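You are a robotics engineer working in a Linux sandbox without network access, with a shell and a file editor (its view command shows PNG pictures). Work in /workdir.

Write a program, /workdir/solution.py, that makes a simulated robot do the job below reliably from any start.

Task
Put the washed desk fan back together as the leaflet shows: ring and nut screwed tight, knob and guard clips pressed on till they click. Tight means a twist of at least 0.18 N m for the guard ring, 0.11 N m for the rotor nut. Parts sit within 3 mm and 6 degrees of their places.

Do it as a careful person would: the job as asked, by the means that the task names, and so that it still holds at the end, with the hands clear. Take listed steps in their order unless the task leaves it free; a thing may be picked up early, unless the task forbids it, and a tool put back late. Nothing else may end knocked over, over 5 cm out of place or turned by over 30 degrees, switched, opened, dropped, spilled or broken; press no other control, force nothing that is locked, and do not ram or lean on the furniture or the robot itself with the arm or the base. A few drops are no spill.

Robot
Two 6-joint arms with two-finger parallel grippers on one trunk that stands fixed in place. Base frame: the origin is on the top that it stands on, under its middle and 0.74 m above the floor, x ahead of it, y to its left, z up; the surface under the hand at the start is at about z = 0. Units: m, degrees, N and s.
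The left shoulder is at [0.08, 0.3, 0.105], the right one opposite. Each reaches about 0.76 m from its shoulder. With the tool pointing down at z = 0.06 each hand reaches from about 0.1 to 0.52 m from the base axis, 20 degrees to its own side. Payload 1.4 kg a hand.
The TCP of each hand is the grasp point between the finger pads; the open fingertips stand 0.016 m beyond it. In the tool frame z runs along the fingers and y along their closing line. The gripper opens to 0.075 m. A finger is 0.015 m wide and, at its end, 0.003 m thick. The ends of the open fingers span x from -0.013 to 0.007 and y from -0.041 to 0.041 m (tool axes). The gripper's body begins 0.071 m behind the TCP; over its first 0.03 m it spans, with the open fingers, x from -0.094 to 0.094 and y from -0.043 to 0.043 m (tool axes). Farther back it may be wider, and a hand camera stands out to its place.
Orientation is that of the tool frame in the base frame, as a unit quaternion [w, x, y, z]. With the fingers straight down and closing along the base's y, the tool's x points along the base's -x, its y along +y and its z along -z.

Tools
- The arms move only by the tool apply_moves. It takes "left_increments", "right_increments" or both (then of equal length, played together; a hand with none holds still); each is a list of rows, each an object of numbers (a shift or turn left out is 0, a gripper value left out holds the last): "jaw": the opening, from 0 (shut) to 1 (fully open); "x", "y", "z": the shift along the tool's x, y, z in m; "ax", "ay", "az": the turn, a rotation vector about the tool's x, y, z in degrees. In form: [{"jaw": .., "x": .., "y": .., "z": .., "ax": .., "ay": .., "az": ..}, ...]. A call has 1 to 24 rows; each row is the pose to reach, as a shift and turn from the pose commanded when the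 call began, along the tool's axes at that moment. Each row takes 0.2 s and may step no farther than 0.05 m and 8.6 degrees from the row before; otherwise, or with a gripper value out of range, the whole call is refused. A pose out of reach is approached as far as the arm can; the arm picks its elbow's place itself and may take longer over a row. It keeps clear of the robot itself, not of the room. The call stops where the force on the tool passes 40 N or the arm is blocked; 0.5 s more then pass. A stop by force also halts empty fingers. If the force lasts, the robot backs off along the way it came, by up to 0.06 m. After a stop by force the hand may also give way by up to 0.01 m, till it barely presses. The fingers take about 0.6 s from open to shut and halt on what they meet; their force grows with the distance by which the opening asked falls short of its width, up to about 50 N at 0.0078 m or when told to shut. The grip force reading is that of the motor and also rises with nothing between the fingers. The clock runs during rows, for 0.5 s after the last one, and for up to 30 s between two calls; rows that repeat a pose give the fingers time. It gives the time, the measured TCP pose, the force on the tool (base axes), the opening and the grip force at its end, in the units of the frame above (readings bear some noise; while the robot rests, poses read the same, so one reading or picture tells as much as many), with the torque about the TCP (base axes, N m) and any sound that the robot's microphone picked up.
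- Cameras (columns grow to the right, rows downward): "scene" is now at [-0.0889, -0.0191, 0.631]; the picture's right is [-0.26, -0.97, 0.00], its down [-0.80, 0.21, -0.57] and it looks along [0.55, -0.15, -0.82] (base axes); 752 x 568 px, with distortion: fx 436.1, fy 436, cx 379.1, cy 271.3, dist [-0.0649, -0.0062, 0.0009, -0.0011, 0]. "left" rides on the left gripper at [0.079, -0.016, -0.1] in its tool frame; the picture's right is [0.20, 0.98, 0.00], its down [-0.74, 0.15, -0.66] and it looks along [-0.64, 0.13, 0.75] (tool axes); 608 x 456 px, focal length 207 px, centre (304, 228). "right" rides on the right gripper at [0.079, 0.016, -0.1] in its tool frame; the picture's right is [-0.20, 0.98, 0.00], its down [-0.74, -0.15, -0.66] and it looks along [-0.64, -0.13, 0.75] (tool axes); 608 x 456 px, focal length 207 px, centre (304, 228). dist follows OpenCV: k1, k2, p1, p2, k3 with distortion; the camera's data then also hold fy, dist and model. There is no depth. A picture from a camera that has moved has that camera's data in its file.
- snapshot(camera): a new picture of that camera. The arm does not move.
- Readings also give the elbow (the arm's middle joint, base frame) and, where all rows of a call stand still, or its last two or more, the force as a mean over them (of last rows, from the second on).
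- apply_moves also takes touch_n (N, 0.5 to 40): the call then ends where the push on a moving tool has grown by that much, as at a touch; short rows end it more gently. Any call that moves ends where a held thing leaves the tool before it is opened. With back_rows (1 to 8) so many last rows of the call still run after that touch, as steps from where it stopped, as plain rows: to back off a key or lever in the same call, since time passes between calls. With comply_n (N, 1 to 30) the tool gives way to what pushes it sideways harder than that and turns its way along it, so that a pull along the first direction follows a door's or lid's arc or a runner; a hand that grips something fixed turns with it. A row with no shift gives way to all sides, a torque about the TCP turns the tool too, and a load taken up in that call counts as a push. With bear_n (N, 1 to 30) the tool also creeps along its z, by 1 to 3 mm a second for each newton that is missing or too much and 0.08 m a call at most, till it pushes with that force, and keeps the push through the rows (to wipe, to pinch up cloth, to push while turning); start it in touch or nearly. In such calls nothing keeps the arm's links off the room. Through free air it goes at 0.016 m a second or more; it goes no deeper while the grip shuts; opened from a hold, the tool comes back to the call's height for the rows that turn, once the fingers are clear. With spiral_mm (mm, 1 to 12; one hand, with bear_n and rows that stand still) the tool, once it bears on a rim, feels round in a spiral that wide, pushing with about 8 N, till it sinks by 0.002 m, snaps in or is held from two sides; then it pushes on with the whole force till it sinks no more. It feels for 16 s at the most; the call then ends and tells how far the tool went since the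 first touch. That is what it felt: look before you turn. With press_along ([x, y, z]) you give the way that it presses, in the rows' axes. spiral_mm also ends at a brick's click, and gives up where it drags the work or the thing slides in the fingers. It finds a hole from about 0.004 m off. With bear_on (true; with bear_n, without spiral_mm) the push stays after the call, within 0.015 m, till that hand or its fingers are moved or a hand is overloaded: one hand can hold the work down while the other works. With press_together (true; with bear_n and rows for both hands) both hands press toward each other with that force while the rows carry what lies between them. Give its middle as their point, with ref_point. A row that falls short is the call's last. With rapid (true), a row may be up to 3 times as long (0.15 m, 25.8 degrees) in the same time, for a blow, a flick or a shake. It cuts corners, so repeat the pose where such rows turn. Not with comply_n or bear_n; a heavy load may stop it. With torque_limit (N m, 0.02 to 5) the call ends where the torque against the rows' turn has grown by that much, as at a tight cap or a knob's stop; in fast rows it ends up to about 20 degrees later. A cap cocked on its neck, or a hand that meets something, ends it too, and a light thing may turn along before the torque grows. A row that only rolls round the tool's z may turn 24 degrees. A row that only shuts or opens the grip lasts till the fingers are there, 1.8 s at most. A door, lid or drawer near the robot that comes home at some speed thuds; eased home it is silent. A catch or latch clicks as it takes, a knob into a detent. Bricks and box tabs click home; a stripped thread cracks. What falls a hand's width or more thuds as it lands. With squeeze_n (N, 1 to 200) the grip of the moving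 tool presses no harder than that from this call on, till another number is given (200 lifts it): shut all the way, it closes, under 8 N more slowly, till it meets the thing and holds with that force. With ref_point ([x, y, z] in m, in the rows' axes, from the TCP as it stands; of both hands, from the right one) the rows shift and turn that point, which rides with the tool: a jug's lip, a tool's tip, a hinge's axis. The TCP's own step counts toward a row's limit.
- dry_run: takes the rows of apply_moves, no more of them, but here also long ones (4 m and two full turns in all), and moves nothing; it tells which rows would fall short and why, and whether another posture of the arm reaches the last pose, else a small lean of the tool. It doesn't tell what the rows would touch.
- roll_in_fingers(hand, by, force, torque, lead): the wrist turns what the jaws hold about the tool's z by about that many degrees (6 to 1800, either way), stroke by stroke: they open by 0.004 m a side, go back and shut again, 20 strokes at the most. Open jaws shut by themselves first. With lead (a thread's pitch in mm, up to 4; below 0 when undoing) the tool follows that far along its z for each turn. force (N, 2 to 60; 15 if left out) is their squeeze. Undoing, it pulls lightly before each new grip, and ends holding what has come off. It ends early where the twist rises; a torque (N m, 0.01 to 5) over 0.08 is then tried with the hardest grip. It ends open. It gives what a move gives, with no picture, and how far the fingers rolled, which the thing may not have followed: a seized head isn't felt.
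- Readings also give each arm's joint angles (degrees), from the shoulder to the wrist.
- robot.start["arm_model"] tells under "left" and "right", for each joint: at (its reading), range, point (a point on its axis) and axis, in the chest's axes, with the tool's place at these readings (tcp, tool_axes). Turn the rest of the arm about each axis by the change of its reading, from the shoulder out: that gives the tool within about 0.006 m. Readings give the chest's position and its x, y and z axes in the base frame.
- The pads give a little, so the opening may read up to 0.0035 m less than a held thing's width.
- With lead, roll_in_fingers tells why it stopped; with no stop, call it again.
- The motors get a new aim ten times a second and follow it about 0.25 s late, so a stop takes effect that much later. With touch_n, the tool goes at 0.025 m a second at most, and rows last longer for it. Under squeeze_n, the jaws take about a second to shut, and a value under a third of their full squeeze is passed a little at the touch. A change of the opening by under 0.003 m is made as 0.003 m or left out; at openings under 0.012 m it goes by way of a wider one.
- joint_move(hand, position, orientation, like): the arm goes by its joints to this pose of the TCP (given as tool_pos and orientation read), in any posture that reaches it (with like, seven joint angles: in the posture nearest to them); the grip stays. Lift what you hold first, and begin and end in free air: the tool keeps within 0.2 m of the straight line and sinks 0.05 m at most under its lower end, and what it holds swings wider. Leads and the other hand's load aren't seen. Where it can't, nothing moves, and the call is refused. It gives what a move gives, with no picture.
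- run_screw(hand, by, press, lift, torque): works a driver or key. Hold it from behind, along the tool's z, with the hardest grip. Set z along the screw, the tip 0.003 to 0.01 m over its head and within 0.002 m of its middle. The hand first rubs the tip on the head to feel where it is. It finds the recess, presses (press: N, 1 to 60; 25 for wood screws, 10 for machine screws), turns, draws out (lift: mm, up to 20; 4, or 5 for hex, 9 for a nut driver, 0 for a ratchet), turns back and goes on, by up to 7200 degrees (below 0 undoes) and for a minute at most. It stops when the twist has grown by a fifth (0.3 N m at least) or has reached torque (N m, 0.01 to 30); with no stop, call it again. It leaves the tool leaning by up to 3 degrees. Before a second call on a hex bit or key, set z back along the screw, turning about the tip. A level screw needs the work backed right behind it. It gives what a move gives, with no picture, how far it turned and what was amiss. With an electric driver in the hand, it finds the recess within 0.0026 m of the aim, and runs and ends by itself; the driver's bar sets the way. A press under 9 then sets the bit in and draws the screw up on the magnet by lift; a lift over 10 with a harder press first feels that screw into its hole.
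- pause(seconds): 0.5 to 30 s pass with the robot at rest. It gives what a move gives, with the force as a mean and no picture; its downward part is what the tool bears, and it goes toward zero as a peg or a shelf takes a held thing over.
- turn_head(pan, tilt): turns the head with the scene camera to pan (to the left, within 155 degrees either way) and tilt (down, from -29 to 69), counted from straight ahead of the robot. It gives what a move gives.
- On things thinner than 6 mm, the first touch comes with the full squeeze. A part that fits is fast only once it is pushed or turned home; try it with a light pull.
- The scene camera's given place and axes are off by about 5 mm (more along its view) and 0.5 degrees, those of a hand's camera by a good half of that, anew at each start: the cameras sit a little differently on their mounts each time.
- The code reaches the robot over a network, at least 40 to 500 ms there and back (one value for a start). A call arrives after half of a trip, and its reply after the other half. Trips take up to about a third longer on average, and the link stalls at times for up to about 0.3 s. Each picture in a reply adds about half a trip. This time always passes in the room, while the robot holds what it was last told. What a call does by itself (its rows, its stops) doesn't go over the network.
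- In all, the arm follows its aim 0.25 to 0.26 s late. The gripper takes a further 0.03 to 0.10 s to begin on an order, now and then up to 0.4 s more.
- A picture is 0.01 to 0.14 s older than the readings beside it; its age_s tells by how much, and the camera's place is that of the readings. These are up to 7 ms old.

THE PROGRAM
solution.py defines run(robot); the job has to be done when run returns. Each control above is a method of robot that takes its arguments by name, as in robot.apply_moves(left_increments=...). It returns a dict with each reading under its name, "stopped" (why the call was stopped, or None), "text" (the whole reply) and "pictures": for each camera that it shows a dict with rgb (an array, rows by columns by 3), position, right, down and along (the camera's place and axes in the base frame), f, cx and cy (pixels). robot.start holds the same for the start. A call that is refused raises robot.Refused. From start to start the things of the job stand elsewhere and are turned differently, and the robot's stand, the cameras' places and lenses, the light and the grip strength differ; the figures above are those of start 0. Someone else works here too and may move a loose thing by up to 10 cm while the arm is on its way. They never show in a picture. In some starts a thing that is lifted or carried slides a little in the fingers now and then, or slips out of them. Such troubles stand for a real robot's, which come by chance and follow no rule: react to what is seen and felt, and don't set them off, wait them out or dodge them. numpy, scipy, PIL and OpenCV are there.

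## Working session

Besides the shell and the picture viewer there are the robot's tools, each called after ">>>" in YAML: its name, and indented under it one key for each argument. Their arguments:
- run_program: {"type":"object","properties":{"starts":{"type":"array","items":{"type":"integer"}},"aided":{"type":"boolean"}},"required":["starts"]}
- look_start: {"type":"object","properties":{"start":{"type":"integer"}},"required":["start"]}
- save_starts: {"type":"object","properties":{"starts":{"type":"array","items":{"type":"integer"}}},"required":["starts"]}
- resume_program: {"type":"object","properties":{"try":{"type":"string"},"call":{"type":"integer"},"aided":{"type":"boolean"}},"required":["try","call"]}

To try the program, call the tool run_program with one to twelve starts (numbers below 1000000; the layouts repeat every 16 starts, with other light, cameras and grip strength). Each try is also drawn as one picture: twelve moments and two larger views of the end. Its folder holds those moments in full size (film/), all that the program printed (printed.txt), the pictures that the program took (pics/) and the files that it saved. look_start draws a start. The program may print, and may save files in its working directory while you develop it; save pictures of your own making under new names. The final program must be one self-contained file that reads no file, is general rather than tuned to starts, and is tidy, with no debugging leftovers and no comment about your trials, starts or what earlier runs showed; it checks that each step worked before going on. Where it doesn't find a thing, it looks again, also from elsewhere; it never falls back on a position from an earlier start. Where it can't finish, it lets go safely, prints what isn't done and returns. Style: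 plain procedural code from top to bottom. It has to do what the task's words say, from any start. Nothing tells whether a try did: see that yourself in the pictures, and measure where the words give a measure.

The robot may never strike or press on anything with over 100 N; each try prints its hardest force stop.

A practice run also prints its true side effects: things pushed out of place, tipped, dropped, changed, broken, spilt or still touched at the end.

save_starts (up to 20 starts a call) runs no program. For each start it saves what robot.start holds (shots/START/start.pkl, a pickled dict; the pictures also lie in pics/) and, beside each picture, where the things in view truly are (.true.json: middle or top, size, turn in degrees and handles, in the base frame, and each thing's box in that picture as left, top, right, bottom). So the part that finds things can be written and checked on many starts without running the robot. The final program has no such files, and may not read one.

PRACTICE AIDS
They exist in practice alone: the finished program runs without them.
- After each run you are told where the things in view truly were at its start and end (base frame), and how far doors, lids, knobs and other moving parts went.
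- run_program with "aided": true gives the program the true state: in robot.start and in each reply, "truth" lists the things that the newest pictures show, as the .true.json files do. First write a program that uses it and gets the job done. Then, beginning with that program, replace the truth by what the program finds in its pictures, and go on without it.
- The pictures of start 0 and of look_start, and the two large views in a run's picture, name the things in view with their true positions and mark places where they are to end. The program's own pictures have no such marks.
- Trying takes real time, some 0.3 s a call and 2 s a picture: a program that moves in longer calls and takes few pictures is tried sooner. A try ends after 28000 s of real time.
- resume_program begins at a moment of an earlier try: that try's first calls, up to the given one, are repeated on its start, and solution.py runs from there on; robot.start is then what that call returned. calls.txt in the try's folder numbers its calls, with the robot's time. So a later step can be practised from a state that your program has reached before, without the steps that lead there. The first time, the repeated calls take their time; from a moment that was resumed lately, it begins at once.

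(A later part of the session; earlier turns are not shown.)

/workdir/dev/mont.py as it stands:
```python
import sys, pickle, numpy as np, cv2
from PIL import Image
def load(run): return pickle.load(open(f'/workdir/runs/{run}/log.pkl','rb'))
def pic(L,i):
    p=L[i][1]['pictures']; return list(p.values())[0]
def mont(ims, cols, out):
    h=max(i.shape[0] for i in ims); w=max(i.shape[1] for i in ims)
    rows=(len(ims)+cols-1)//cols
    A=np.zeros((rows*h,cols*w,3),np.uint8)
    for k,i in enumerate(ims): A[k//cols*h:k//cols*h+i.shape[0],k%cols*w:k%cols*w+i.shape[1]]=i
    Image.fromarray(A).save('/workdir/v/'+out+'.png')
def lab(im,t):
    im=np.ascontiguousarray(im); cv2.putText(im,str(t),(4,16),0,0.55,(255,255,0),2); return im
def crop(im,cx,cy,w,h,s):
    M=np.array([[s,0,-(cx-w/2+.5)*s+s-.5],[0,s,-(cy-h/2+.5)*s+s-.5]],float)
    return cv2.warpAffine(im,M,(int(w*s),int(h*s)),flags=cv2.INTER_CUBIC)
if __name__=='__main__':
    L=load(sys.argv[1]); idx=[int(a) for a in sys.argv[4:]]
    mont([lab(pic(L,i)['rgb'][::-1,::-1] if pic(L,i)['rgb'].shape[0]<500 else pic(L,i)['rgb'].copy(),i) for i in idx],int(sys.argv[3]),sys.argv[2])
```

```bash
cd /workdir && cat src/h_handling.py
```

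```text
# -------------------------------------------------------------- close looks

def height_of(item):
    return item['shape']['posts'][:, 3].max()


def middle_of(item):
    return apply(item['pose'], UP * height_of(item) / 2)


def close_views(point, distance, handy=0.):
    """Two or three views of a point from near by, from different sides, and the hand that took them:
    by choice the one whose reach to it is nearer to the handy one."""
    for hand in sorted(HANDS, key=lambda h: abs(reach(h, point) - handy)):
        views, side = [], bearing(hand, point)
        need(park(other_hand(hand)), 'the other arm is in the way')
        for turns in ((-0.8, -1.2, -0.5), (0.8, 1.2, 0.5), (0.,)):
            choices = (posture(hand, point, side + turn, tilt, (0.2 * distance + aside, 0, distance + farther))
                       for tilt in (0.3, 0.6, 0.9) for farther in (0, 0.04) for turn in turns for aside in (-0.012, 0.03))
            if travel(hand, next((q for q in choices if roomy(hand, q)), None)):
                views.append(look(hand))
        if len(views) > 1:
            return views, hand
    need(False, 'cannot get a close look')


def resting_poses(item):
    """How a small part may rest where it is: upright, on its head, or on its side in any direction."""
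    half, radius = height_of(item) / 2, item['shape']['posts'][0, 2]
    x, y, _ = middle_of(item)
    turns = [(0, 0, half), (math.pi, 0, half)] + [(math.pi / 2, k * math.pi / 4, radius) for k in range(8)]
    return [upright((x, y, floor_height((x, y)) + z), yaw) @ pose(rotation=rot([0, lean, 0])) @ pose(-half * UP)
            for lean, yaw, z in turns]


def hole_below(views, item):
    """Above zero where the ends that are seen agree with a dark hole in the part's underside, below where not."""
    evidence, radius = 0., item['shape']['posts'][0, 2] / MM
    for view in views:
        grey = view['rgb'].astype(np.float32).mean(2)
        for z, sign in ((0, -1), (height_of(item) / MM, 1)):
            sight = apply(inv(item['pose']), view['pose'][:3, 3])
            facing = sign * sight[2] / norm(sight)
            face = np.vstack([dots(share * radius, z, 12) for share in (0.1, 0.25, 0.4, 0.55, 0.7)])
            dark, light = np.percentile(sample(grey, project(view, apply(item['pose'], face))[None]), [10, 80])
            if facing > 0.3:
                evidence += sign * facing * (dark / light - 0.72)
    return evidence


def study(views, item):
    """Learns from close views a part's exact pose and which way up it is."""
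    large, guesses = item['shape']['folds'] > 0, []
    for place in [item['pose']] if large else resting_poses(item):
        lean = 0.3 if item['kind'] == 'body' else 2.
        guess = dict(item, pose=place, doubt=np.array([5 * MM, 5 * MM, 2.5 * MM, lean * DEG, lean * DEG, (4 if large else 15) * DEG]))
        guess['frame'] = pose(middle_of(guess))
        fit(views, [search(views, guess, others_of(item))], others_of(item))
        evidence = 0. if large or item['kind'] == 'ring' else np.clip(hole_below(views, guess), -0.2, 0.2)
        afloat = max(0., abs(middle_of(guess)[2] - apply(place, UP * height_of(item) / 2)[2]) / MM - 3)
        guesses.append((guess['fits'] + evidence - 0.04 * afloat + 0.05 * (lean_of(place) < 0.5), -len(guesses), guess))
    best = max(guesses)[2]
    item.update(pose=best['pose'], fits=best['fits'])
    if item['fits'] < (0.3 if large else 0.45):
        NOW['mistaken'].append((item['kind'], item['pose'][:3, 3]))
        need(False, f"the {item['kind']} is not where it was seen")
    map_rims(views, item)


def examine(item):
    """Looks at a part from near by. Returns the hand that looked."""
    views, hand = close_views(apply(item['pose'], UP * 0.7 * height_of(item)), 0.12 if item['shape']['folds'] else 0.085)
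    study(views, item)
    return hand


def shifted_onto(view, item, others):
    """The view, shifted so that the thing lies on its edges."""
    seen = search([view], dict(item, doubt=np.array([4 * MM] * 3 + [0.1 * DEG] * 3)), others)
    return dict(view, pose=item['pose'] @ inv(seen['pose']) @ view['pose'])


def fit_fan(views, sways):
    """Refines the fan's pose by these views, or notes that it is not there. Returns the views, refined too.

    The guards look much the same when turned by a wire's spacing; their lugs tell."""
    fan, guesses, guarded = part('body'), [], not missing('rear guard')
    firm = [view for view, sway in zip(views, sways) if sway != LOOSE]
    for k, (across, turn) in enumerate(((2, 0), (3, 0), (6, 0), (6, -10), (6, 10), (6, -20), (6, 20), (6, -30), (18, 0))):
        doubt = np.array([across * MM] * 2 + [2 * MM, 0.3 * DEG, 0.3 * DEG, min(3, across / 2) * DEG])
        guess = dict(fan, pose=fan['pose'] @ upright((0, 0, 0), turn * DEG), doubt=doubt)
        if k:
            search(firm, guess, others_of(fan))
        fit(firm, [guess], others_of(fan), spans=(3, 2.2, 1.5), sways=[RIGID] * len(firm))
        moved = [shifted_onto(view, guess, others_of(fan)) if sway == LOOSE else view for view, sway in zip(views, sways)]
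        refined = fit(moved, [guess], others_of(fan), spans=(6, 4.5, 3, 2.2, 1.5, 1, 0.7)[3 * guarded:], sways=sways)
        guesses.append((guess['fits'] + guarded * guess['lugs'] - 0.016 * min(k, 3) ** 2, -k, guess, refined))
        if k and max(guesses)[0] > (1. if guarded else 0.45):
            break
    _, _, best, refined = max(guesses)
    fan.update(best if best['fits'] > 0.3 else dict(fits=0.))
    return refined


def find_fan(views, sways=(RIGID, LOOSE, LOOSE)):
    views = fit_fan(views, sways)
    need(part('body')['fits'], 'the fan is not where it was')
    return views


def watch(hand, sights):
    """Brings this hand's camera to see these points, across the other camera's line of sight."""
    other, camera, point = other_hand(hand), ARM[hand]['camera'], sights.mean(0)
    solids = [(t['pose'], s) for t in others_of(ARM[other]['load']) for s in t['shape']['solids'] if s['radius'] > 0.02]
    solids += [(tool_now(other), s) for s in gripper_solids(finger_gap(other))]
    own = [(np.eye(4), s) for s in gripper_solids(finger_gap(hand))]
    (posts, worker), balls = surroundings(hand), hand_balls(hand, finger_gap(hand))
    room = posts, np.vstack([worker] + [worker - [0, 0, drop, 0] for drop in (0.03, 0.06)])
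    first = math.atan2(*(point - apply(tool_now(other), ARM[other]['camera'][:3, 3]))[1::-1])
    draws = np.random.default_rng(0).uniform([-1.3, 0.1, 0.17, -0.8, 0.], [1.3, 0.9, 0.42, 0.8, 1.3], (2500, 5))
    draws[:, 0] += bearing(hand, point)
    costs = 4 * draws[:, 2] - np.abs(np.sin(draws[:, 0] - first)) + 0.7 * np.abs(draws[:, 1] - 0.35) + 0.15 * np.abs(draws[:, 3])
    found = []
    for cost, (azimuth, elevation, distance, aside, tilt) in zip(np.sort(costs), draws[np.argsort(costs)]):
        eye = point - distance * rot(UP * azimuth) @ [math.cos(elevation), 0, -math.sin(elevation)]
        axes = hand_axes(azimuth + aside, tilt)
        tool = pose(eye - axes @ camera[:3, 3], axes)
        local = apply(inv(tool @ camera), point)
        if (np.any(np.abs(local[:2]) > local[2] * np.array([1., 0.75]))
                or not unhidden(camera[:3, 3], apply(inv(tool), point + 0.02 * BALL[::3]), own, np.zeros(9)).all()
                or clearance(np.c_[apply(tool, balls[:, :3]), balls[:, 3]], *room) < 0.025):
            continue
        q = motor_angles(hand, tool)
        if margin(hand, q) > 3 * DEG and clearance(arm_balls(hand, q, balls), *room) > 0.025:
            local = apply(inv(tool @ camera), sights)
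            seen = unhidden(eye, sights, solids, np.zeros(len(sights))) & np.all(np.abs(local[:, :2]) < local[:, 2:] * [1.35, 1.], 1)
            found.append((cost - 3 * seen.mean(), len(found), q))
        if len(found) == 60:
            break
    return any(travel(hand, q) for _, _, q in sorted(found)[:5])


# ------------------------------------------------------------------- grips

PINCH = np.array([0, 0, 0.010])    # the middle of the fingertips' pads, in the tool frame
GRIPS = {    # how far from the axis the part is taken, how low the fingertips go, its width there, the opening for it
    'body': (0, 110, 26, 50), 'knob': (0, 3.5, 26, 38), 'rear guard': (87.7, 35, 6.5, 24), 'ring': (0, 2.5, 43.4, 56),
    'rotor': (0, 21.5, 36, 52), 'nut': (0, 3.5, 28, 41), 'front guard': (0, 35.5, 44, 62), 'clip': (0, 4, 14.2, 26)}
HEADINGS = np.arange(0, 360, 10)
CAGE = np.vstack([np.c_[dots(52, 146, 20), np.full(20, 0.032)], (0, 0, 0.175, 0.02),    # the guards as balls, in the body's frame
                  [(*pin * MM, 0.159, 0.004) for pin in PINS]])


def opening_for(item):
    return GRIPS[item['kind']][3] * MM


def pinch_at(point, lowest, heading, tilt):
    """The tool's pose with the pads over this point and the fingertips' lower corners this high above it."""
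    axes = hand_axes(heading, tilt)
    return pose(point + UP * (lowest + 6 * MM * (math.cos(tilt) + abs(math.sin(tilt)))) - axes @ PINCH, axes)


def grip_on(kind, heading, tilt):
    """The tool's pose in the part's frame. An off-centre grip closes along the radius."""
    radius, lowest = np.array(GRIPS[kind][:2]) * MM
    return pinch_at(radius * hand_axes(heading, tilt)[:, 1], lowest, heading, tilt)


def room_at(hand, item, place):
    """The surroundings for handling the part at this place, without what it stands on and what goes into it."""
    posts, others = surroundings(hand, [item])
    within = np.linalg.norm(posts[:, :2] - place[:2, 3], axis=1) + posts[:, 2] < GRIPS[item['kind']][2] * MM / 2 + MM
    return posts[~within & (posts[:, 3] > place[2, 3] + 4.5 * MM)], others


def ease(hand, item, tool, lift, room, force=0.):
    """How easily the hand works at this pose and above it, pushing down with the force: 1 at best; below zero, not at all."""
    aside = abs(wrap(heading_of(tool) - bearing(hand, tool[:3, 3])))
    low = motor_angles(hand, tool) if aside < 105 * DEG else None
    high = motor_angles(hand, raised(tool, lift), low) if margin(hand, low) > 2 * DEG else None
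    if margin(hand, high) < 2 * DEG or force and margin(hand, low - force * jacobian(hand, low)[2] / STIFF) < 1.5 * DEG:
        return -1.
    free = min(clearance(arm_balls(hand, q, hand_balls(hand, opening_for(item))), *room, floor=-1.) for q in (low, high))
    return min(free / 0.012, margin(hand, low) / (10 * DEG), margin(hand, high) / (6 * DEG), 1.) * (1 - 0.07 * aside)


def off_rims(hand, item, tool):
    """Shifts a grip a little if that keeps the closing fingers off a tray's rim. Returns how well, 1 at best, and the pose."""
    balls = np.vstack([hand_balls(hand, opening) for opening in np.linspace(GRIPS[item['kind']][2] * MM, opening_for(item), 3)])
    balls = np.c_[apply(tool, balls[:, :3]), balls[:, 3]]
    balls = balls[balls[:, 2] - balls[:, 3] < RIM + 4 * MM]
    ahead, options = np.cross(tool[:3, 1], UP), []
    for along, up in [(along, up) for up in (0, 2.5, 4.5) for along in (0, 2.5, -2.5)]:
        shift = (along * ahead + up * UP) * MM
        room = (post_room(balls + [*shift, 0], FLOOR['rims']) - balls[:, 3]).min(initial=1.)
        options.append((min(1., (room + 1.5 * MM) / (4.5 * MM)) * (1 - 0.06 * abs(along) - 0.17 * up), -len(options), shift))
        if options[0][0] >= 1:
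            break
    merit, _, shift = max(options)
    return merit, pose(shift) @ tool


def promise(hand, tool):
    """1 for a new way to take hold; less for one that came to nothing before."""
    return 0.8 ** min(4, sum(h == hand and norm(gap(t, tool) / np.repeat([0.03, 35 * DEG], 3)) < 1 for h, t in NOW['tried']))


def pick_ease(hand, item, tool, room):
    """How easily the part is picked up with the tool about here, and the grip for that."""
    merit = ease(hand, item, tool, 0.04, room)
    free, tool = off_rims(hand, item, tool) if merit > 0 else (merit, tool)
    return min(merit, free) * promise(hand, tool), inv(item['pose']) @ tool


def choose(hand, item, goals, lift, force=0.):
    """The easiest way to take the part to one of the goals: its merit, the grip, and the goal, turned as need be."""
    kind, period = item['kind'], 360 // (item['shape']['folds'] or len(HEADINGS))
    headings = HEADINGS[np.abs(wrap(HEADINGS, 90)) <= 20] if GRIPS[kind][0] else HEADINGS
    rooms = [room_at(hand, item, place) for place in [item['pose'], *goals]]
    best = -1., None, None
    for tilt in sorted(range(-36, 45, 4), key=lambda t: abs(t - 15)):
        if best[0] > 0.95 - 0.004 * abs(tilt - 15):
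            break
        tools = [grip_on(kind, a * DEG, tilt * DEG) for a in headings]
        picks, grips = zip(*[pick_ease(hand, item, item['pose'] @ tool, rooms[0]) for tool in tools])
        picks = np.array(picks)
        for goal, room in zip(goals, rooms[1:]) if picks.max() > 0 else ():
            puts = np.array([ease(hand, item, goal @ tool, lift, room, force) for tool in tools])
            merits = np.where((headings[:, None] - headings) % period == 0,
                              0.8 * np.minimum(picks[:, None], puts) + 0.1 * (picks[:, None] + puts), -1.)
            i, k = np.unravel_index(merits.argmax(), merits.shape)
            merit = merits[i, k] * (1.1 - 0.4 * reach(hand, goal[:3, 3]) - 0.004 * abs(tilt - 15))
            if min(picks[i], puts[k]) > 0 and merit > best[0]:
                best = merit, grips[i], goal @ upright((0, 0, 0), (headings[k] - headings[i]) * DEG)
    return best


def slanting_grip(hand, item):
    """The best way to come at a small part along fingers that may slant sideways, also under the guards: the room
    that is left, less for an awkward grip, and the tool's pose."""
    fan, balls = part('body')['pose'], hand_balls(hand, opening_for(item))
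    posts, others = surroundings(hand, [item])
    kept = (posts[:, 3] < fan[2, 3] + 0.107) | (np.linalg.norm(posts[:, :2] - fan[:2, 3], axis=1) > 0.105)
    room = np.vstack([posts[kept], FLOOR['rims']]), np.vstack([others, np.c_[apply(fan, CAGE[:, :3]), CAGE[:, 3]]])
    floor, best = underside(item, item['pose']) + MM, (-0.01, None)
    for roll, tilt, heading in itertools.product((0, 12, -12, 22, -22, 30, -30), (15, 0, 30, -15, 42, -30), HEADINGS):
        axes = hand_axes(heading * DEG, tilt * DEG) @ rot([roll * DEG, 0, 0])
        tool = pose(middle_of(item) - axes @ PINCH, axes)
        short = max(0., (floor + balls[:, 3] - apply(tool, balls[:, :3])[:, 2]).max() / -axes[2, 2])
        tool = backed(tool, short)
        worth = 0.012 * promise(hand, tool) * (1 - 60 * short) * (1 - 0.4 * abs(axes[:, 1] @ item['pose'][:3, 2]))
        if short > 0.009 or min(worth, clearance(np.c_[apply(tool, balls[:, :3]), balls[:, 3]], *room, floor=-1.)) <= best[0]:
            continue
        way = [motor_angles(hand, backed(tool, 0.1))]
        while len(way) < 5 and margin(hand, way[-1]) > 2 * DEG:
            way.append(motor_angles(hand, backed(tool, 0.1 - 0.025 * len(way)), way[-1]))
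        if margin(hand, way[-1]) > 2 * DEG and clearance(arm_balls(hand, way[0], balls), posts, others) > 0:
            merit = min(worth, *[clearance(arm_balls(hand, q, balls), *room, floor=-1.) for q in way])
            best = max(best, (merit, tool), key=lambda pair: pair[0])
    return best


# ---------------------------------------------------------------- handling

def holds(hand, item):
    width = GRIPS[item['kind']][2]
    return 0.8 * width - 2 < finger_gap(hand) / MM < width + 0.8


def carried(hand):
    """The part in this hand, with its pose brought up to date."""
    item = ARM[hand]['load']
    need(holds(hand, item), f"the {item['kind']} has left the fingers")
    item['pose'] = tool_now(hand) @ item['grip']
    return item


def rise(hand, height):
    for share in (1., 0.7, 0.4):
        if line(hand, raised(tool_now(hand), share * height)) is not None:
            return glide(hand, raised(tool_now(hand), share * height), learn=False)


def shut_on(hand, item, grip):
    """Shuts the fingers on the part, which sets it square between them."""
    kind = item['kind']
    set_jaw(hand, 0.)
    need(holds(hand, item), f'missed the {kind}')
    item.update(home=item['pose'], grip=inv(tool_now(hand)) @ item['pose'])
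    if not GRIPS[kind][0]:
        axis = item['grip'][:3, 2]
        item['grip'][:3, :3] = rot(np.cross(axis, axis * [1, 0, 1])) @ item['grip'][:3, :3]
    item['grip'][1, 3] -= apply(item['grip'] @ grip, PINCH)[1] if GRIPS[kind][0] else apply(item['grip'], UP * height_of(item) / 2)[1]
    ARM[hand]['load'] = item


def take(hand, item, grip):
    """Looks once more from just above the part, then shuts the fingers on it."""
    kind = item['kind']
    NOW['tried'].append((hand, item['pose'] @ grip))
    set_jaw(hand, opening_for(item))
    need(travel(hand, motor_angles(hand, raised(item['pose'] @ grip, 0.035))), f'no way to the {kind}')
    views, guesses = [look(hand)], []
    if item is NOW['stray']:    # it rests on the fan, which tells its place best
        on_fan = inv(part('body')['pose']) @ item['pose']
        find_fan(views)
        item['pose'] = part('body')['pose'] @ on_fan
    for k, across in enumerate((2 * MM, 4 * MM)):
        guess = dict(item, doubt=np.array([across, across, 0.5 * MM, 0.3 * DEG, 0.3 * DEG, 1 * DEG]))
        fit(views, [search(views, guess, others_of(item)) if k else guess], others_of(item))
        guesses.append((guess['fits'] - 0.08 * k, -k, guess))
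        if guess['fits'] > 0.75 * item['fits']:
            break
    need(max(guesses)[0] > 0.45 * item['fits'], f'the {kind} has been moved')
    item.update(max(guesses)[2])
    tool = item['pose'] @ grip
    need(glide(hand, raised(tool, 0.003)), f'no way down to the {kind}')
    settle(hand, tool, PINCH, 0.8 * MM, 0.8 * MM, tries=5)
    shut_on(hand, item, grip)


def held(hand, far, across, turn):
    """A copy of the held part, with its doubt along and across its camera's line of sight, and about the closing line.
    What is held by its hub may also have spun."""
    item, tool = ARM[hand]['load'], tool_now(hand)
    by_rim = GRIPS[item['kind']][0] > 0
    sight = (PINCH if by_rim else apply(inv(tool), middle_of(item))) - ARM[hand]['camera'][:3, 3]
    wobble = (2.5 if by_rim else 0.5) * DEG
    return dict(item, frame=tool @ pose(PINCH, rot([0, math.atan2(sight[0], sight[2]), 0])),
                doubt=np.array([across, 0.4 * MM, far, wobble, turn, wobble]), spin=1.6 * turn * (item['kind'] == 'rotor'))


def note_grip(hand, seen):
    item = ARM[hand]['load']
    item.update(fits=seen['fits'], last=seen['last'])
    need(item['fits'] > 0.25, f"cannot make out the {item['kind']} in the fingers")
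    item.update(pose=seen['pose'], grip=inv(tool_now(hand)) @ seen['pose'])


def see_load(hand, view):
    """Finds how the part sits in the fingers, searching more widely where it has slid. The hand's own camera can
    hardly tell how far off the part is, so that stays as it was."""
    item, guesses = carried(hand), []
    for k, wide in enumerate((1., 1., 2., 2., 2., 3., 3.)):
        guess = held(hand, 0.3 * MM, 2 * MM * wide, 2.5 * DEG * wide)
        if k:
            search([view], guess, others_of(item), k)
        fit([view], [guess], others_of(item), spans=(4, 3, 2.2, 1.5, 1, 0.7), sways=[RIGID])
        guesses.append((guess['fits'] - 0.05 * min(k, 2), -k, guess))
        if guess['fits'] > 0.65 - 0.05 * min(k, 2):
            break
    note_grip(hand, max(guesses)[2])


def pick_up(hand, item, grip):
    take(hand, item, grip)
    need(rise(hand, 0.04), f"cannot lift the {item['kind']}")
    see_load(hand, look(hand))


def let_go(hand):
    item = carried(hand)
    drive(hand, [ARM[hand]['q']] * 2)
    set_jaw(hand, opening_for(item))
    ARM[hand]['load'] = None
    rise(hand, 0.06)


def underside(item, place):
    return min(apply(place, s['points'])[:, 2].min() for s in item['shape']['solids'])


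def grounded(item, grip, tool):
    """The tool's pose straight above or below this one at which the part, or else the fingertips, meet the table."""
    lowest = min(underside(item, tool @ grip), apply(tool, [(-0.007, 0, 0.016), (0.007, 0, 0.016)])[:, 2].min())
    return raised(tool, floor_height((tool @ grip)[:3, 3]) - lowest)


def put_down(hand, tools):
    """Sets the load on the table, with the tool straight above or below the first of these poses that it can reach."""
    item = ARM[hand]['load']
    for tool in tools:
        tool = grounded(carried(hand), item['grip'], tool)
        if travel(hand, motor_angles(hand, raised(tool, 0.03))) and glide(hand, raised(tool, 0.006)):
            settle(hand, raised(tool, 0.004), PINCH, 2 * MM, 1 * MM, 2 * DEG, tries=3)
            dip(hand, PINCH, 0.004)
            return let_go(hand)
    need(False, f"no way to put the {item['kind']} down")


def free_places(item):
    """Points on wood or tray where there is room for the part and the fingers, the roomiest first."""
    points, radius = GRID[::7, ::7].reshape(-1, 3), np.linalg.norm(item['shape']['edges'][:, 0, :2], axis=1).max()
    posts = np.vstack([posts_of(others_of(item)), FLOOR['heaps']])
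    room = (np.linalg.norm(points[:, None, :2] - posts[:, :2], axis=2) - posts[:, 2]).min(1) - radius
    flat = np.maximum(depth_in('wood', points), depth_in('tray', points)) - radius
    inner = (points[:, 0] > 0.15) & (points[:, 0] < FLOOR['back'] - 0.06) & (np.abs(points[:, 1]) < min(FLOOR['side'].values()) - 0.14)
    merit = np.minimum(room - 0.03, 2 * flat - 0.04) * inner
    return [p + UP * floor_height(p) for p in points[np.argsort(-merit)[:(merit > 0).sum()]]]


def spare_spots(hand, item, grip, tilt):
    """Poses of the tool, at this tilt, in which a part so held can be set down and taken up again."""
    room, found = surroundings(hand, [item]), []
    for place in [p for p in free_places(item) if 0.2 < reach(hand, p) < 0.38][:40]:
        for aside in (0.7, -0.7, 0):
            axes = hand_axes(bearing(hand, place) + aside, tilt)
            tool = grounded(item, grip, pose(place - axes @ grip[:3, 3], axes))
            if len(found) < 6 and ease(hand, item, tool, 0.03, room) > 0.25:
                found.append(tool)
    return found


def cramped(item):
    """Whether a part lies where no upright hand gets at it: by an arm's foot, or under the guards."""
    place, fan = middle_of(item), part('body')['pose'][:3, 3]
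    return min(reach(hand, place) for hand in HANDS) < 0.092 or not missing('rear guard') and norm((place - fan)[:2]) < 0.128


def fish_out(item):
    """Takes a small part from an awkward place and lays it in the open. The hand leaves by the way it came."""
    kind = item['kind']
    need(not item['shape']['folds'], f'cannot get a good grip on the {kind}')
    for least in (-0.009, -0.004):    # the balls are a little oversize
        need(all([park(hand) for hand in HANDS]), 'an arm is in the way')
        merit, tool, hand = max(((*slanting_grip(hand, item), hand) for hand in HANDS), key=lambda plan: plan[0])
        need(merit > least, f'cannot get at the {kind}')
        set_jaw(hand, opening_for(item))
        need(travel(hand, motor_angles(hand, backed(tool, 0.1))), f'no way to the {kind}')
        guessed = middle_of(item)
        study([look(hand)], item)
    tool = pose(middle_of(item) - guessed) @ tool
    spots = spare_spots(hand, item, inv(tool) @ item['pose'], np.clip(tilt_of(tool), -0.4, 0.65))
    need(spots, f'no room to put the {kind} down')
    NOW['tried'].append((hand, tool))
    try:
        need(glide(hand, backed(tool, 0.008)), f'no way down to the {kind}')
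        settle(hand, backed(tool, 0.005), PINCH, 1 * MM, 1 * MM, 2 * DEG, tries=3)
        glide(hand, backed(tool, -0.003), 0.003, learn=False)
        shut_on(hand, item, inv(item['pose']) @ tool)
        item['home'] = spots[0] @ item['grip']
    finally:
        glide(hand, backed(tool, 0.1), learn=False)
    put_down(hand, spots)


def turn_over(hand, item):
    """Tips a small part that lies on its side or head toward upright. Where it lies awkwardly, it is first laid elsewhere."""
    axis, middle = item['pose'][:3, 2], middle_of(item)
    floor = np.append(middle[:2], underside(item, item['pose']))
    along = math.atan2(axis[1], axis[0])
    tips = [(-31, 44), (-28, 44), (-26, 42), (-20, 42), (-26, 36)][2 * (axis[2] > -0.7):]
    if axis[2] > -0.7:
        headings = [along + side + off for off in (0, 0.25, -0.25) for side in (0, math.pi)]
        moves = [(h, *tip[::-1 if k % 2 else 1]) for k, h in enumerate(headings) for tip in tips]
    else:
        headings = bearing(hand, floor) + np.array([0.7, -0.7, 0, 1.4, -1.4])
        moves = [(h, *tip[::way]) for tip in tips for h in headings for way in (-1, 1)]
    room = surroundings(hand, [item])
    for heading, first, second in moves + [(h, tilt, tilt) for h in headings for tilt in (10, 25, -5, -20, 38)]:
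        tool = pinch_at(floor, max(2 * MM, middle[2] - floor[2] - 8 * MM), heading, first * DEG)
        merit, grip = pick_ease(hand, item, tool, room)
        spots = spare_spots(hand, item, inv(grip), second * DEG) if merit > 0.15 else []
        if spots:
            pick_up(hand, item, grip)
            put_down(hand, spots)
            return
    fish_out(item)


def hand_across(hand, item, plan, least):
    """Moves a part to where the plan for it has more than this merit for one of the hands, if there is such a place."""
    places = sorted(free_places(item), key=lambda p: max(reach(h, p) for h in HANDS))
    places = places[:40:5] + [p for p in places if 0.22 < reach(hand, p) < 0.3][:12:4]
    for place in places:
        moved = dict(item, pose=upright(place))
        merit, grip, moved['pose'] = choose(hand, item, [moved['pose']], 0.03)
        if merit > 0.15:
            home, item['pose'] = item['pose'], moved['pose']
            better = any(plan(h)[0] > least for h in HANDS)
            item['pose'] = home
            if better:
                pick_up(hand, item, grip)
                put_down(hand, [moved['pose'] @ inv(item['grip'])])
                return True
    return False


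def fetch(kind, goals, lift, force):
    """Picks up a part of this kind so that it can go to one of the goals. Returns the hand and that goal."""
    loose = [t for t in WORLD if t['kind'] == kind]
    need(loose, f'no {kind} is found')
    item = min(loose, key=lambda t: min(reach(h, t['pose'][:3, 3]) for h in HANDS) - 0.5 * t['merit'] + 0.3 * cramped(t))
    plan = lambda hand: (*choose(hand, item, goals, lift, force), hand)
    for _ in range(7):
        if cramped(item):
            fish_out(item)
        near = examine(item)
        if lean_of(item['pose']) > 0.5:
            turn_over(near, item)
            continue
        merit, grip, goal, hand = best = plan(near)
        if merit < 0.45 and park(near):
            merit, grip, goal, hand = max(best, plan(other_hand(near)), key=lambda p: p[0])
        if merit >= 0.45 or not hand_across(near, item, plan, max(0.05, merit + 0.2)):
            if merit > 0.03:
                pick_up(hand, item, grip)
                return hand, goal
            fish_out(item)
    need(False, f'cannot get the {kind} to stand where it can be taken')
```

```bash
cd /workdir && cat src/j_main.py; sed -n 1,140p runs/064_start290/log.txt | cut -c1-220
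```

```text
# ---------------------------------------------------------------- start-up

CALIBRATION = [    # bearing inward, radius, height, heading off the bearing, tilt
    (0, .28, .27, 0, 30), (0, .42, .26, 35, 35), (-10, .33, .32, 45, 50), (20, .45, .30, 0, 55),
    (20, .30, .25, -45, 35), (40, .42, .27, -40, 40), (40, .27, .31, -10, 45), (10, .25, .26, 25, 25)]


def swing_to(hand, q):
    drive(hand, paced(hand, [ARM[hand]['q'], q], 0.035), learn=True)


def calibrate_robot():
    """Shows each hand's camera the room from many postures, high above the parts."""
    for hand in HANDS:
        here = tool_now(hand)[:3, 3]
        side = bearing(hand, here)
        swing_to(hand, posture(hand, around(hand, side, min(reach(hand, here), 0.42), 0.25), side, 0.3))
    views = []
    for extra in (0, 7):
        for hand, inward in zip(HANDS, (-DEG, DEG)):
            for angle, radius, height, heading, tilt in CALIBRATION:
                place = around(hand, inward * (angle + extra), radius, height)
                swing_to(hand, posture(hand, place, inward * (angle + heading + extra), (tilt + extra) * DEG))
                views.append(look(hand))
            swing_to(hand, parked(hand))
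        for pan in (35, -35, 0):
            call('turn_head', pan=pan + extra, tilt=58)
            views.append(look('scene'))
        fitting = calibrate(views)
        if all(sum(n > 30 for v, n in zip(views, fitting) if v['name'] == hand) >= 6 for hand in HANDS):
            break
    balance_colours(views)
    return [v for v, n in zip(views, fitting) if n > 40]


def level_stand(views):
    """Sets the robot's frame level with the table, by the large parts that stand on it."""
    pairs = []
    for item in filter(None, map(part, ('body', 'rear guard', 'front guard'))):
        best = seeing(views, item)[:6]
        seen = thing(item['kind'], item['pose'], 6 * MM, 5 * MM, 1.5 * DEG, 4 * DEG)
        fit(best, [search(best[:3], seen)], sways=[(0.2 * MM, 0.03 * DEG)] * len(best))
        if seen['fits'] > 0.3:
            pairs.append((item, seen['pose']))
    if pairs:
        STAND['pose'] = pose((0, 0, 0), rot(np.cross(np.median([t[:3, 2] for _, t in pairs], 0), UP)))
        STAND['pose'][2, 3] = np.median([item['pose'][2, 3] - (STAND['pose'] @ t)[2, 3] for item, t in pairs])


def start_up():
    views = calibrate_robot()
    find_parts([v for k, v in enumerate(views) if k % 2 or v['name'] == 'scene'], 0.6)
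    level_stand(views)
    views.clear()
    survey()


# --------------------------------------------------------------------- job

STEPS = [(place_body, 'body'), (mount, 'knob'), (mount, 'rear guard'), (mount, 'ring'), (screw, 'ring'), (mount, 'rotor'),
         (mount, 'nut'), (screw, 'nut'), (mount, 'front guard')] + 4 * [(mount, 'clip')]


def empty_hands():
    """Puts down what a hand holds, and takes both hands out of the way."""
    for hand in HANDS:
        item = ARM[hand]['load']
        if item is not None and holds(hand, item) and not is_on(carried(hand)):
            rise(hand, 0.07)
            home = item['home'] @ inv(item['grip'])
            put_down(hand, [home] + spare_spots(hand, item, item['grip'], np.clip(tilt_of(home), -0.4, 0.65)))
            NOW['stray'] = None
        ARM[hand]['load'] = None
        drive(hand, [ARM[hand]['q']] * 2)
        set_jaw(hand, min(FULL_GAP, finger_gap(hand) + 0.014))
        if norm(parked(hand) - ARM[hand]['q']) > 4 * DEG:
            rise(hand, 0.05)
    return all([park(hand) for hand in 2 * HANDS][2:])


def attempt(step, *arguments):
    """Does a step; after a setback it clears the hands, looks round and tries again."""
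    for count in range(9):
        try:
            if count:
                empty_hands()
                survey()
            step(*arguments)
            NOW.update(mistaken=[], tried=[])
            return True
        except Exception as trouble:
            print(f'Setback: {trouble}.')
    return False


def run(robot):
    NOW.update(robot=robot, heard='', mistaken=[], tried=[], stray=None)
    for hand in HANDS:
        set_up_arm(hand, robot.start)
    take_readings(robot.start)
    steps = list(STEPS)
    if attempt(start_up):
        while steps and attempt(*steps[0]):
            steps.pop(0)
    attempt(empty_hands)
    print('Not done: ' + ', '.join(f'{step.__name__} {kind}' for step, kind in steps) if steps else 'The fan is put together.')
[0 0] ===== start_up
[42 64] calibrate [262 132 175 370 225 307 267 117 335 232 338 324 342 280 335 206 238 306 296]
[42 64] gains {'left': array([0.99, 1.  , 1.  ]), 'right': array([1.02, 1.  , 0.98]), 'scene': array([1.  , 1.  , 0.98])}
[42 64] found body 0.85 (365 -138) front guard 0.38 (449 -531) rear guard 0.76 (452 258) rotor 0.80 (299 -381) ring 0.91 (458 60) nut 0.92 (278 168) knob 0.85 (485 132) clip 0.92 (326 234) clip 0.90 (218 213) clip 0.73 (
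[42 64] stand (0.0 0.0 -2.5 | 0.2 -0.6 0.0)
[56 106] found body 0.78 (368 -141) front guard 0.61 (449 -534) rear guard 0.74 (455 261) rotor 0.85 (302 -378) ring 0.82 (458 63) nut 0.89 (278 168) knob 0.74 (491 132) clip 0.87 (329 234) clip 0.84 (257 -549) clip 0.84
[56 106] ===== place_body body
[56 106] CK ('body',) cpu 25
[62 123] examine right body (363.6 -136.2 -0.8 | -0.1 0.1 9.9) f0.83 T(366 -137 0 | tilt 0 yaw 10) d3
[62 123] spot (250.0 -100.0 0.0 | -0.0 0.0 9.9)
[62 123] choose right body merit 0.97 tilt 16 aside 12 -7 pinch [  0.     0.   117.42]
[69 136] take right body f0.86 gap 25.2 grip err [-1.04  0.    0.42] d4
[81 161] examine right body (246.3 -98.9 -0.4 | -0.1 0.1 10.5) f0.85 T(248 -100 0 | tilt 0 yaw 10) d5
[81 161] ===== mount knob
[81 161] CK ('knob',) cpu 30
[88 180]   rim at 33
[88 180] examine left knob (486.5 133.1 5.8 | -0.3 -0.4 2.5) f0.81 T(492 132 5 | tilt 0 yaw 99) d15
[88 180] choose left knob merit 0.87 tilt 13 aside -26 2 pinch [ 0.    0.   10.62]
[94 192] take left knob f0.76 gap 24.5 grip err [ 0.63  0.   -1.57] d16
[96 195]   load knob f0.91 dgrip [ 1.3 -0.5  0.7 -0.   1.9  0. ] d17
[97 201] DEPOSIT knob left [135.29 233.64] r 351
[100 209] TROUBLE left in a cramped place on purpose
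[119 239] fan (245.1 -99.8 1.1 | -0.1 0.1 10.3) f0.84 l0.87 d21
[119 239] found body 0.78 (245 -100) front guard 0.62 (449 -531) rear guard 0.73 (455 261) rotor 0.84 (305 -372) ring 0.85 (461 63) nut 0.90 (278 171) knob 0.77 (134 228) clip 0.90 (329 237) clip 0.87 (221 213) clip 0.80
[123 252] no travel left None
[123 252] examine left knob (133.8 232.2 4.0 | -0.8 0.7 -7.9) f0.75 T(140 233 0 | tilt 0 yaw 130) d31
[123 252] choose left knob merit 0.33 tilt 33 aside 42 102 pinch [ 0.    0.   11.77]
[124 258] choose right knob merit 0.80 tilt 40 aside 51 44 pinch [-0.   -0.   11.95]
[131 274] take right knob f0.79 gap 24.5 grip err [0.67 0.   0.22] d33
[133 276]   load knob f0.78 dgrip [ 1.3  0.6  1.1  0.  -0.6 -0. ] d34
[135 287] watch left True dist 196
[135 287] line_up (112.3 -0.6 32.0 | -0.0 0.0 -70.0)
[137 287]   load knob f0.68 dgrip [-3.2 -0.1  4.6 -0.6 -1.   0.3] rel (115.2 3.7 45.9 | 1.3 -0.3 -69.0) w0.52 fan f0.64 l0.61 ERR 1.2 -0.7 -0.1 tilt 1 d44
[143 295]   load knob f0.73 dgrip [ 1.6  1.2 -0.6  0.4  4.4  0.2] rel (111.8 -2.5 36.6 | -5.0 0.6 -69.6) w0.76 fan f0.71 l0.70 ERR -0.2 -1.3 -0.4 tilt 2 d54
[148 300]   load knob f0.76 dgrip [-0.8 -0.2  0.4 -0.1 -1.8  0.1] rel (112.3 1.2 36.6 | 1.8 -1.1 -69.2) w0.84 fan f0.81 l0.74 ERR -0.3 -0.5 -0.4 tilt 4 d59
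[153 305]   load knob f0.73 dgrip [ 0.2 -0.1 -0.4 -0.1 -0.5  0.1] rel (112.8 -0.5 36.5 | 1.7 -1.6 -68.9) w0.82 fan f0.84 l0.75 ERR -0.7 -1.0 -0.6 tilt 4 d64
[154 308]   dip 8.7 True [-2.1, -0.3, 0.9]
[156 308]   load knob f0.58 dgrip [ 0.6 -0.5 -1.3  0.2 -0.7 -0.1] rel (111.3 -3.0 31.0 | 1.8 -1.1 -69.2) w0.30 fan f0.83 l0.85 ERR -1.0 -2.7 1.0 tilt 3 d74
[157 312] line_up (111.9 -1.9 32.0 | -0.0 0.0 -70.0)
[159 312]   load knob f0.81 dgrip [-0.6 -0.4  1.   0.1  0.3 -0.1] rel (112.9 -0.4 35.9 | 2.0 -1.9 -68.8) w0.78 fan f0.84 l0.83 ERR 0.4 -1.1 -0.1 tilt 4 d79
[165 317]   load knob f0.69 dgrip [ 0.4 -0.1 -0.9  0.1 -0.5 -0. ] rel (112.5 -2.3 37.0 | 2.3 -2.0 -69.4) w0.39 fan f0.81 l0.74 ERR 0.2 -2.1 1.0 tilt 4 d89
[171 324]   load knob f0.88 dgrip [-0.7 -0.1  1.3  0.   0.4 -0. ] rel (112.6 0.0 36.4 | 1.9 -2.0 -69.1) w0.86 fan f0.82 l0.72 ERR 0.1 -0.7 0.4 tilt 4 d94
[177 330]   load knob f0.83 dgrip [-0.3 -0.   0.4  0.1 -0.1 -0.1] rel (112.2 -2.2 37.1 | 1.5 -1.8 -70.7) w0.79 fan f0.78 l0.72 ERR 1.0 -1.1 0.1 tilt 3 d99
[178 333]   dip 9.0 True [-1.3, -1.2, 1.2]
[180 333]   load knob f0.59 dgrip [-0.8 -0.6  2.8 -0.8  4.1 -1.1] rel (112.6 -0.2 30.4 | -2.6 0.3 -69.4) w0.43 fan f0.84 l0.71 ERR 2.7 1.4 -1.7 tilt 2 d109
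[181 336]   press 3 8 True [1.3, 1.5, 6.3] z 53.1
[182 338]   press 8 13 True [1.8, 1.6, 9.9] z 46.5
[183 339]   press 13 4 True [-0.3, -0.4, 3.4] z 47.9
[185 339]   load knob f0.32 dgrip [ 6.5 -0.   4.9 -0.5  0.7  0.5] rel (109.2 -8.6 16.4 | -4.7 2.0 -70.1) w0.30 fan f0.82 l0.94 ERR 0.2 -2.8 -10.7 tilt 42 d119
[186 343] TROUBLE given up on purpose
[209 386] fan (244.8 -99.9 1.5 | -0.2 0.1 10.4) f0.85 l0.71 d123
[209 386] found body 0.78 (245 -100) front guard 0.62 (449 -531) rear guard 0.70 (455 261) rotor 0.84 (305 -372) ring 0.82 (461 63) nut 0.89 (275 171) clip 0.89 (326 237) clip 0.87 (221 213) clip 0.85 (260 -549) clip 0.8
[229 422] found body 0.78 (245 -100) front guard 0.64 (449 -534) rear guard 0.76 (455 261) rotor 0.83 (305 -372) ring 0.88 (461 63) nut 0.94 (278 171) knob 0.46 (545 -45) clip 0.91 (329 237) clip 0.91 (218 213) clip 0.90
[235 439] fan (245.8 -99.0 0.1 | -0.1 0.3 10.4) f0.83 l0.78 d127
[235 439] stray False knob (112.0 -1.2 21.4 | 0.7 -2.3 -63.4) f0.38 l0.35 d130
[241 453] TROUBLE the knob is not where it was seen
[241 453] examine - knob (545.9 -47.3 7.2 | -24.8 -65.2 153.4) f0.35 T(356 -85 19 | tilt 47 yaw 71) d140
[261 488] fan (245.0 -100.3 1.6 | -0.3 0.0 10.4) f0.82 l0.57 d144
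[261 488] found body 0.78 (245 -100) front guard 0.62 (449 -534) rear guard 0.74 (455 261) rotor 0.84 (305 -372) ring 0.84 (461 60) nut 0.90 (278 171) clip 0.88 (329 237) clip 0.87 (221 213) clip 0.83 (263 -546) clip 0.7
[281 524] found body 0.78 (245 -100) front guard 0.68 (449 -534) rear guard 0.79 (455 261) rotor 0.84 (302 -375) ring 0.89 (458 63) nut 0.93 (278 171) knob 0.44 (545 -12) clip 0.92 (329 237) clip 0.91 (221 213) clip 0.88
[288 544] TROUBLE the knob is not where it was seen
[288 544] examine - knob (536.6 6.8 5.5 | 48.9 -41.0 -133.8) f0.28 T(356 -85 19 | tilt 47 yaw 71) d154
[309 582] fan (245.0 -100.0 1.2 | -0.2 0.1 10.5) f0.83 l0.59 d158
[309 582] found body 0.78 (245 -100) front guard 0.61 (449 -534) rear guard 0.71 (455 261) rotor 0.84 (305 -372) ring 0.83 (461 63) nut 0.89 (275 171) clip 0.87 (326 234) clip 0.87 (221 213) clip 0.83 (263 -603) clip 0.8
[329 618] found body 0.78 (245 -100) front guard 0.66 (449 -534) rear guard 0.78 (455 258) rotor 0.83 (305 -375) ring 0.89 (461 63) nut 0.93 (278 171) knob 0.45 (548 -267) clip 0.91 (221 213) clip 0.90 (329 237) clip 0.8
[335 636] TROUBLE the knob is not where it was seen
[335 636] examine - knob (564.6 -268.3 16.4 | 36.1 -53.9 -143.5) f0.26 T(356 -85 19 | tilt 47 yaw 71) d168
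[355 673] fan (245.5 -100.2 1.2 | -0.2 0.1 10.5) f0.84 l0.63 d172
[355 673] found body 0.78 (246 -100) front guard 0.61 (449 -534) rear guard 0.72 (458 261) rotor 0.84 (302 -384) ring 0.85 (464 60) nut 0.89 (278 171) clip 0.89 (329 234) clip 0.86 (221 216) clip 0.85 (260 -549) clip 0.7
[375 708] found body 0.78 (246 -100) front guard 0.66 (449 -534) rear guard 0.78 (455 258) rotor 0.83 (302 -384) ring 0.89 (461 63) nut 0.94 (278 171) knob 0.42 (542 -21) clip 0.92 (329 237) clip 0.90 (260 -549) clip 0.9
[382 728] TROUBLE the knob is not where it was seen
[382 728] examine - knob (538.1 -29.2 14.6 | 6.0 -84.0 -171.4) f0.31 T(356 -85 19 | tilt 47 yaw 71) d182
[403 766] fan (245.2 -99.8 1.4 | -0.2 0.0 10.4) f0.82 l0.56 d186
[403 766] found body 0.78 (245 -100) front guard 0.59 (449 -534) rear guard 0.72 (455 258) rotor 0.84 (305 -372) ring 0.82 (464 63) nut 0.88 (278 171) clip 0.89 (326 234) clip 0.86 (221 210) clip 0.83 (260 -549) clip 0.8
[423 801] found body 0.78 (245 -100) front guard 0.65 (449 -534) rear guard 0.78 (455 258) rotor 0.84 (302 -375) ring 0.89 (461 63) nut 0.94 (278 171) knob 0.42 (560 -342) clip 0.92 (329 237) clip 0.89 (260 -549) clip 0.
[429 819] TROUBLE the knob is not where it was seen
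[429 819] examine - knob (564.5 -332.9 2.6 | 0.2 -5.3 10.8) f0.28 T(356 -85 19 | tilt 47 yaw 71) d196
[449 855] fan (244.9 -99.8 1.5 | -0.2 0.1 10.3) f0.84 l0.63 d200
[449 855] found body 0.78 (245 -100) front guard 0.60 (449 -534) rear guard 0.71 (455 261) rotor 0.83 (299 -381) ring 0.82 (464 63) nut 0.88 (275 171) clip 0.87 (326 234) clip 0.87 (221 213) clip 0.84 (260 -549) clip 0.8
[469 891] found body 0.78 (245 -100) front guard 0.63 (452 -534) rear guard 0.77 (455 261) rotor 0.84 (308 -375) ring 0.88 (461 63) nut 0.93 (278 171) knob 0.42 (557 57) clip 0.90 (329 237) clip 0.90 (221 213) clip 0.89 
[475 908] TROUBLE the knob is not where it was seen
[475 908] examine - knob (556.6 45.4 4.8 | -0.5 -3.2 -4.9) f0.29 T(356 -85 19 | tilt 47 yaw 71) d210
[495 944] fan (245.1 -100.2 1.1 | -0.2 0.1 10.5) f0.83 l0.58 d214
[495 944] found body 0.78 (245 -100) front guard 0.61 (449 -534) rear guard 0.73 (458 261) rotor 0.84 (305 -372) ring 0.82 (458 63) nut 0.90 (278 168) clip 0.88 (326 234) clip 0.87 (221 216) clip 0.84 (260 -549) clip 0.7
[515 980] found body 0.78 (245 -100) front guard 0.64 (449 -534) rear guard 0.80 (455 261) rotor 0.83 (305 -375) ring 0.89 (458 63) nut 0.93 (275 168) knob 0.42 (548 -222) clip 0.91 (260 -549) clip 0.91 (218 213) clip 0.
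[521 997] TROUBLE the knob is not where it was seen
[521 997] examine - knob (558.8 -210.8 3.8 | 1.3 2.8 -18.1) f0.24 T(356 -85 19 | tilt 47 yaw 71) d224
[521 997] ===== empty_hands
[521 997] CK () cpu 131
```

```bash
cd /workdir && OMP_NUM_THREADS=1 python3 dev/see.py 064_290 4 400 d105 d107 d109 d119 2>&1 | tail -3
```

```text
(no output)
```

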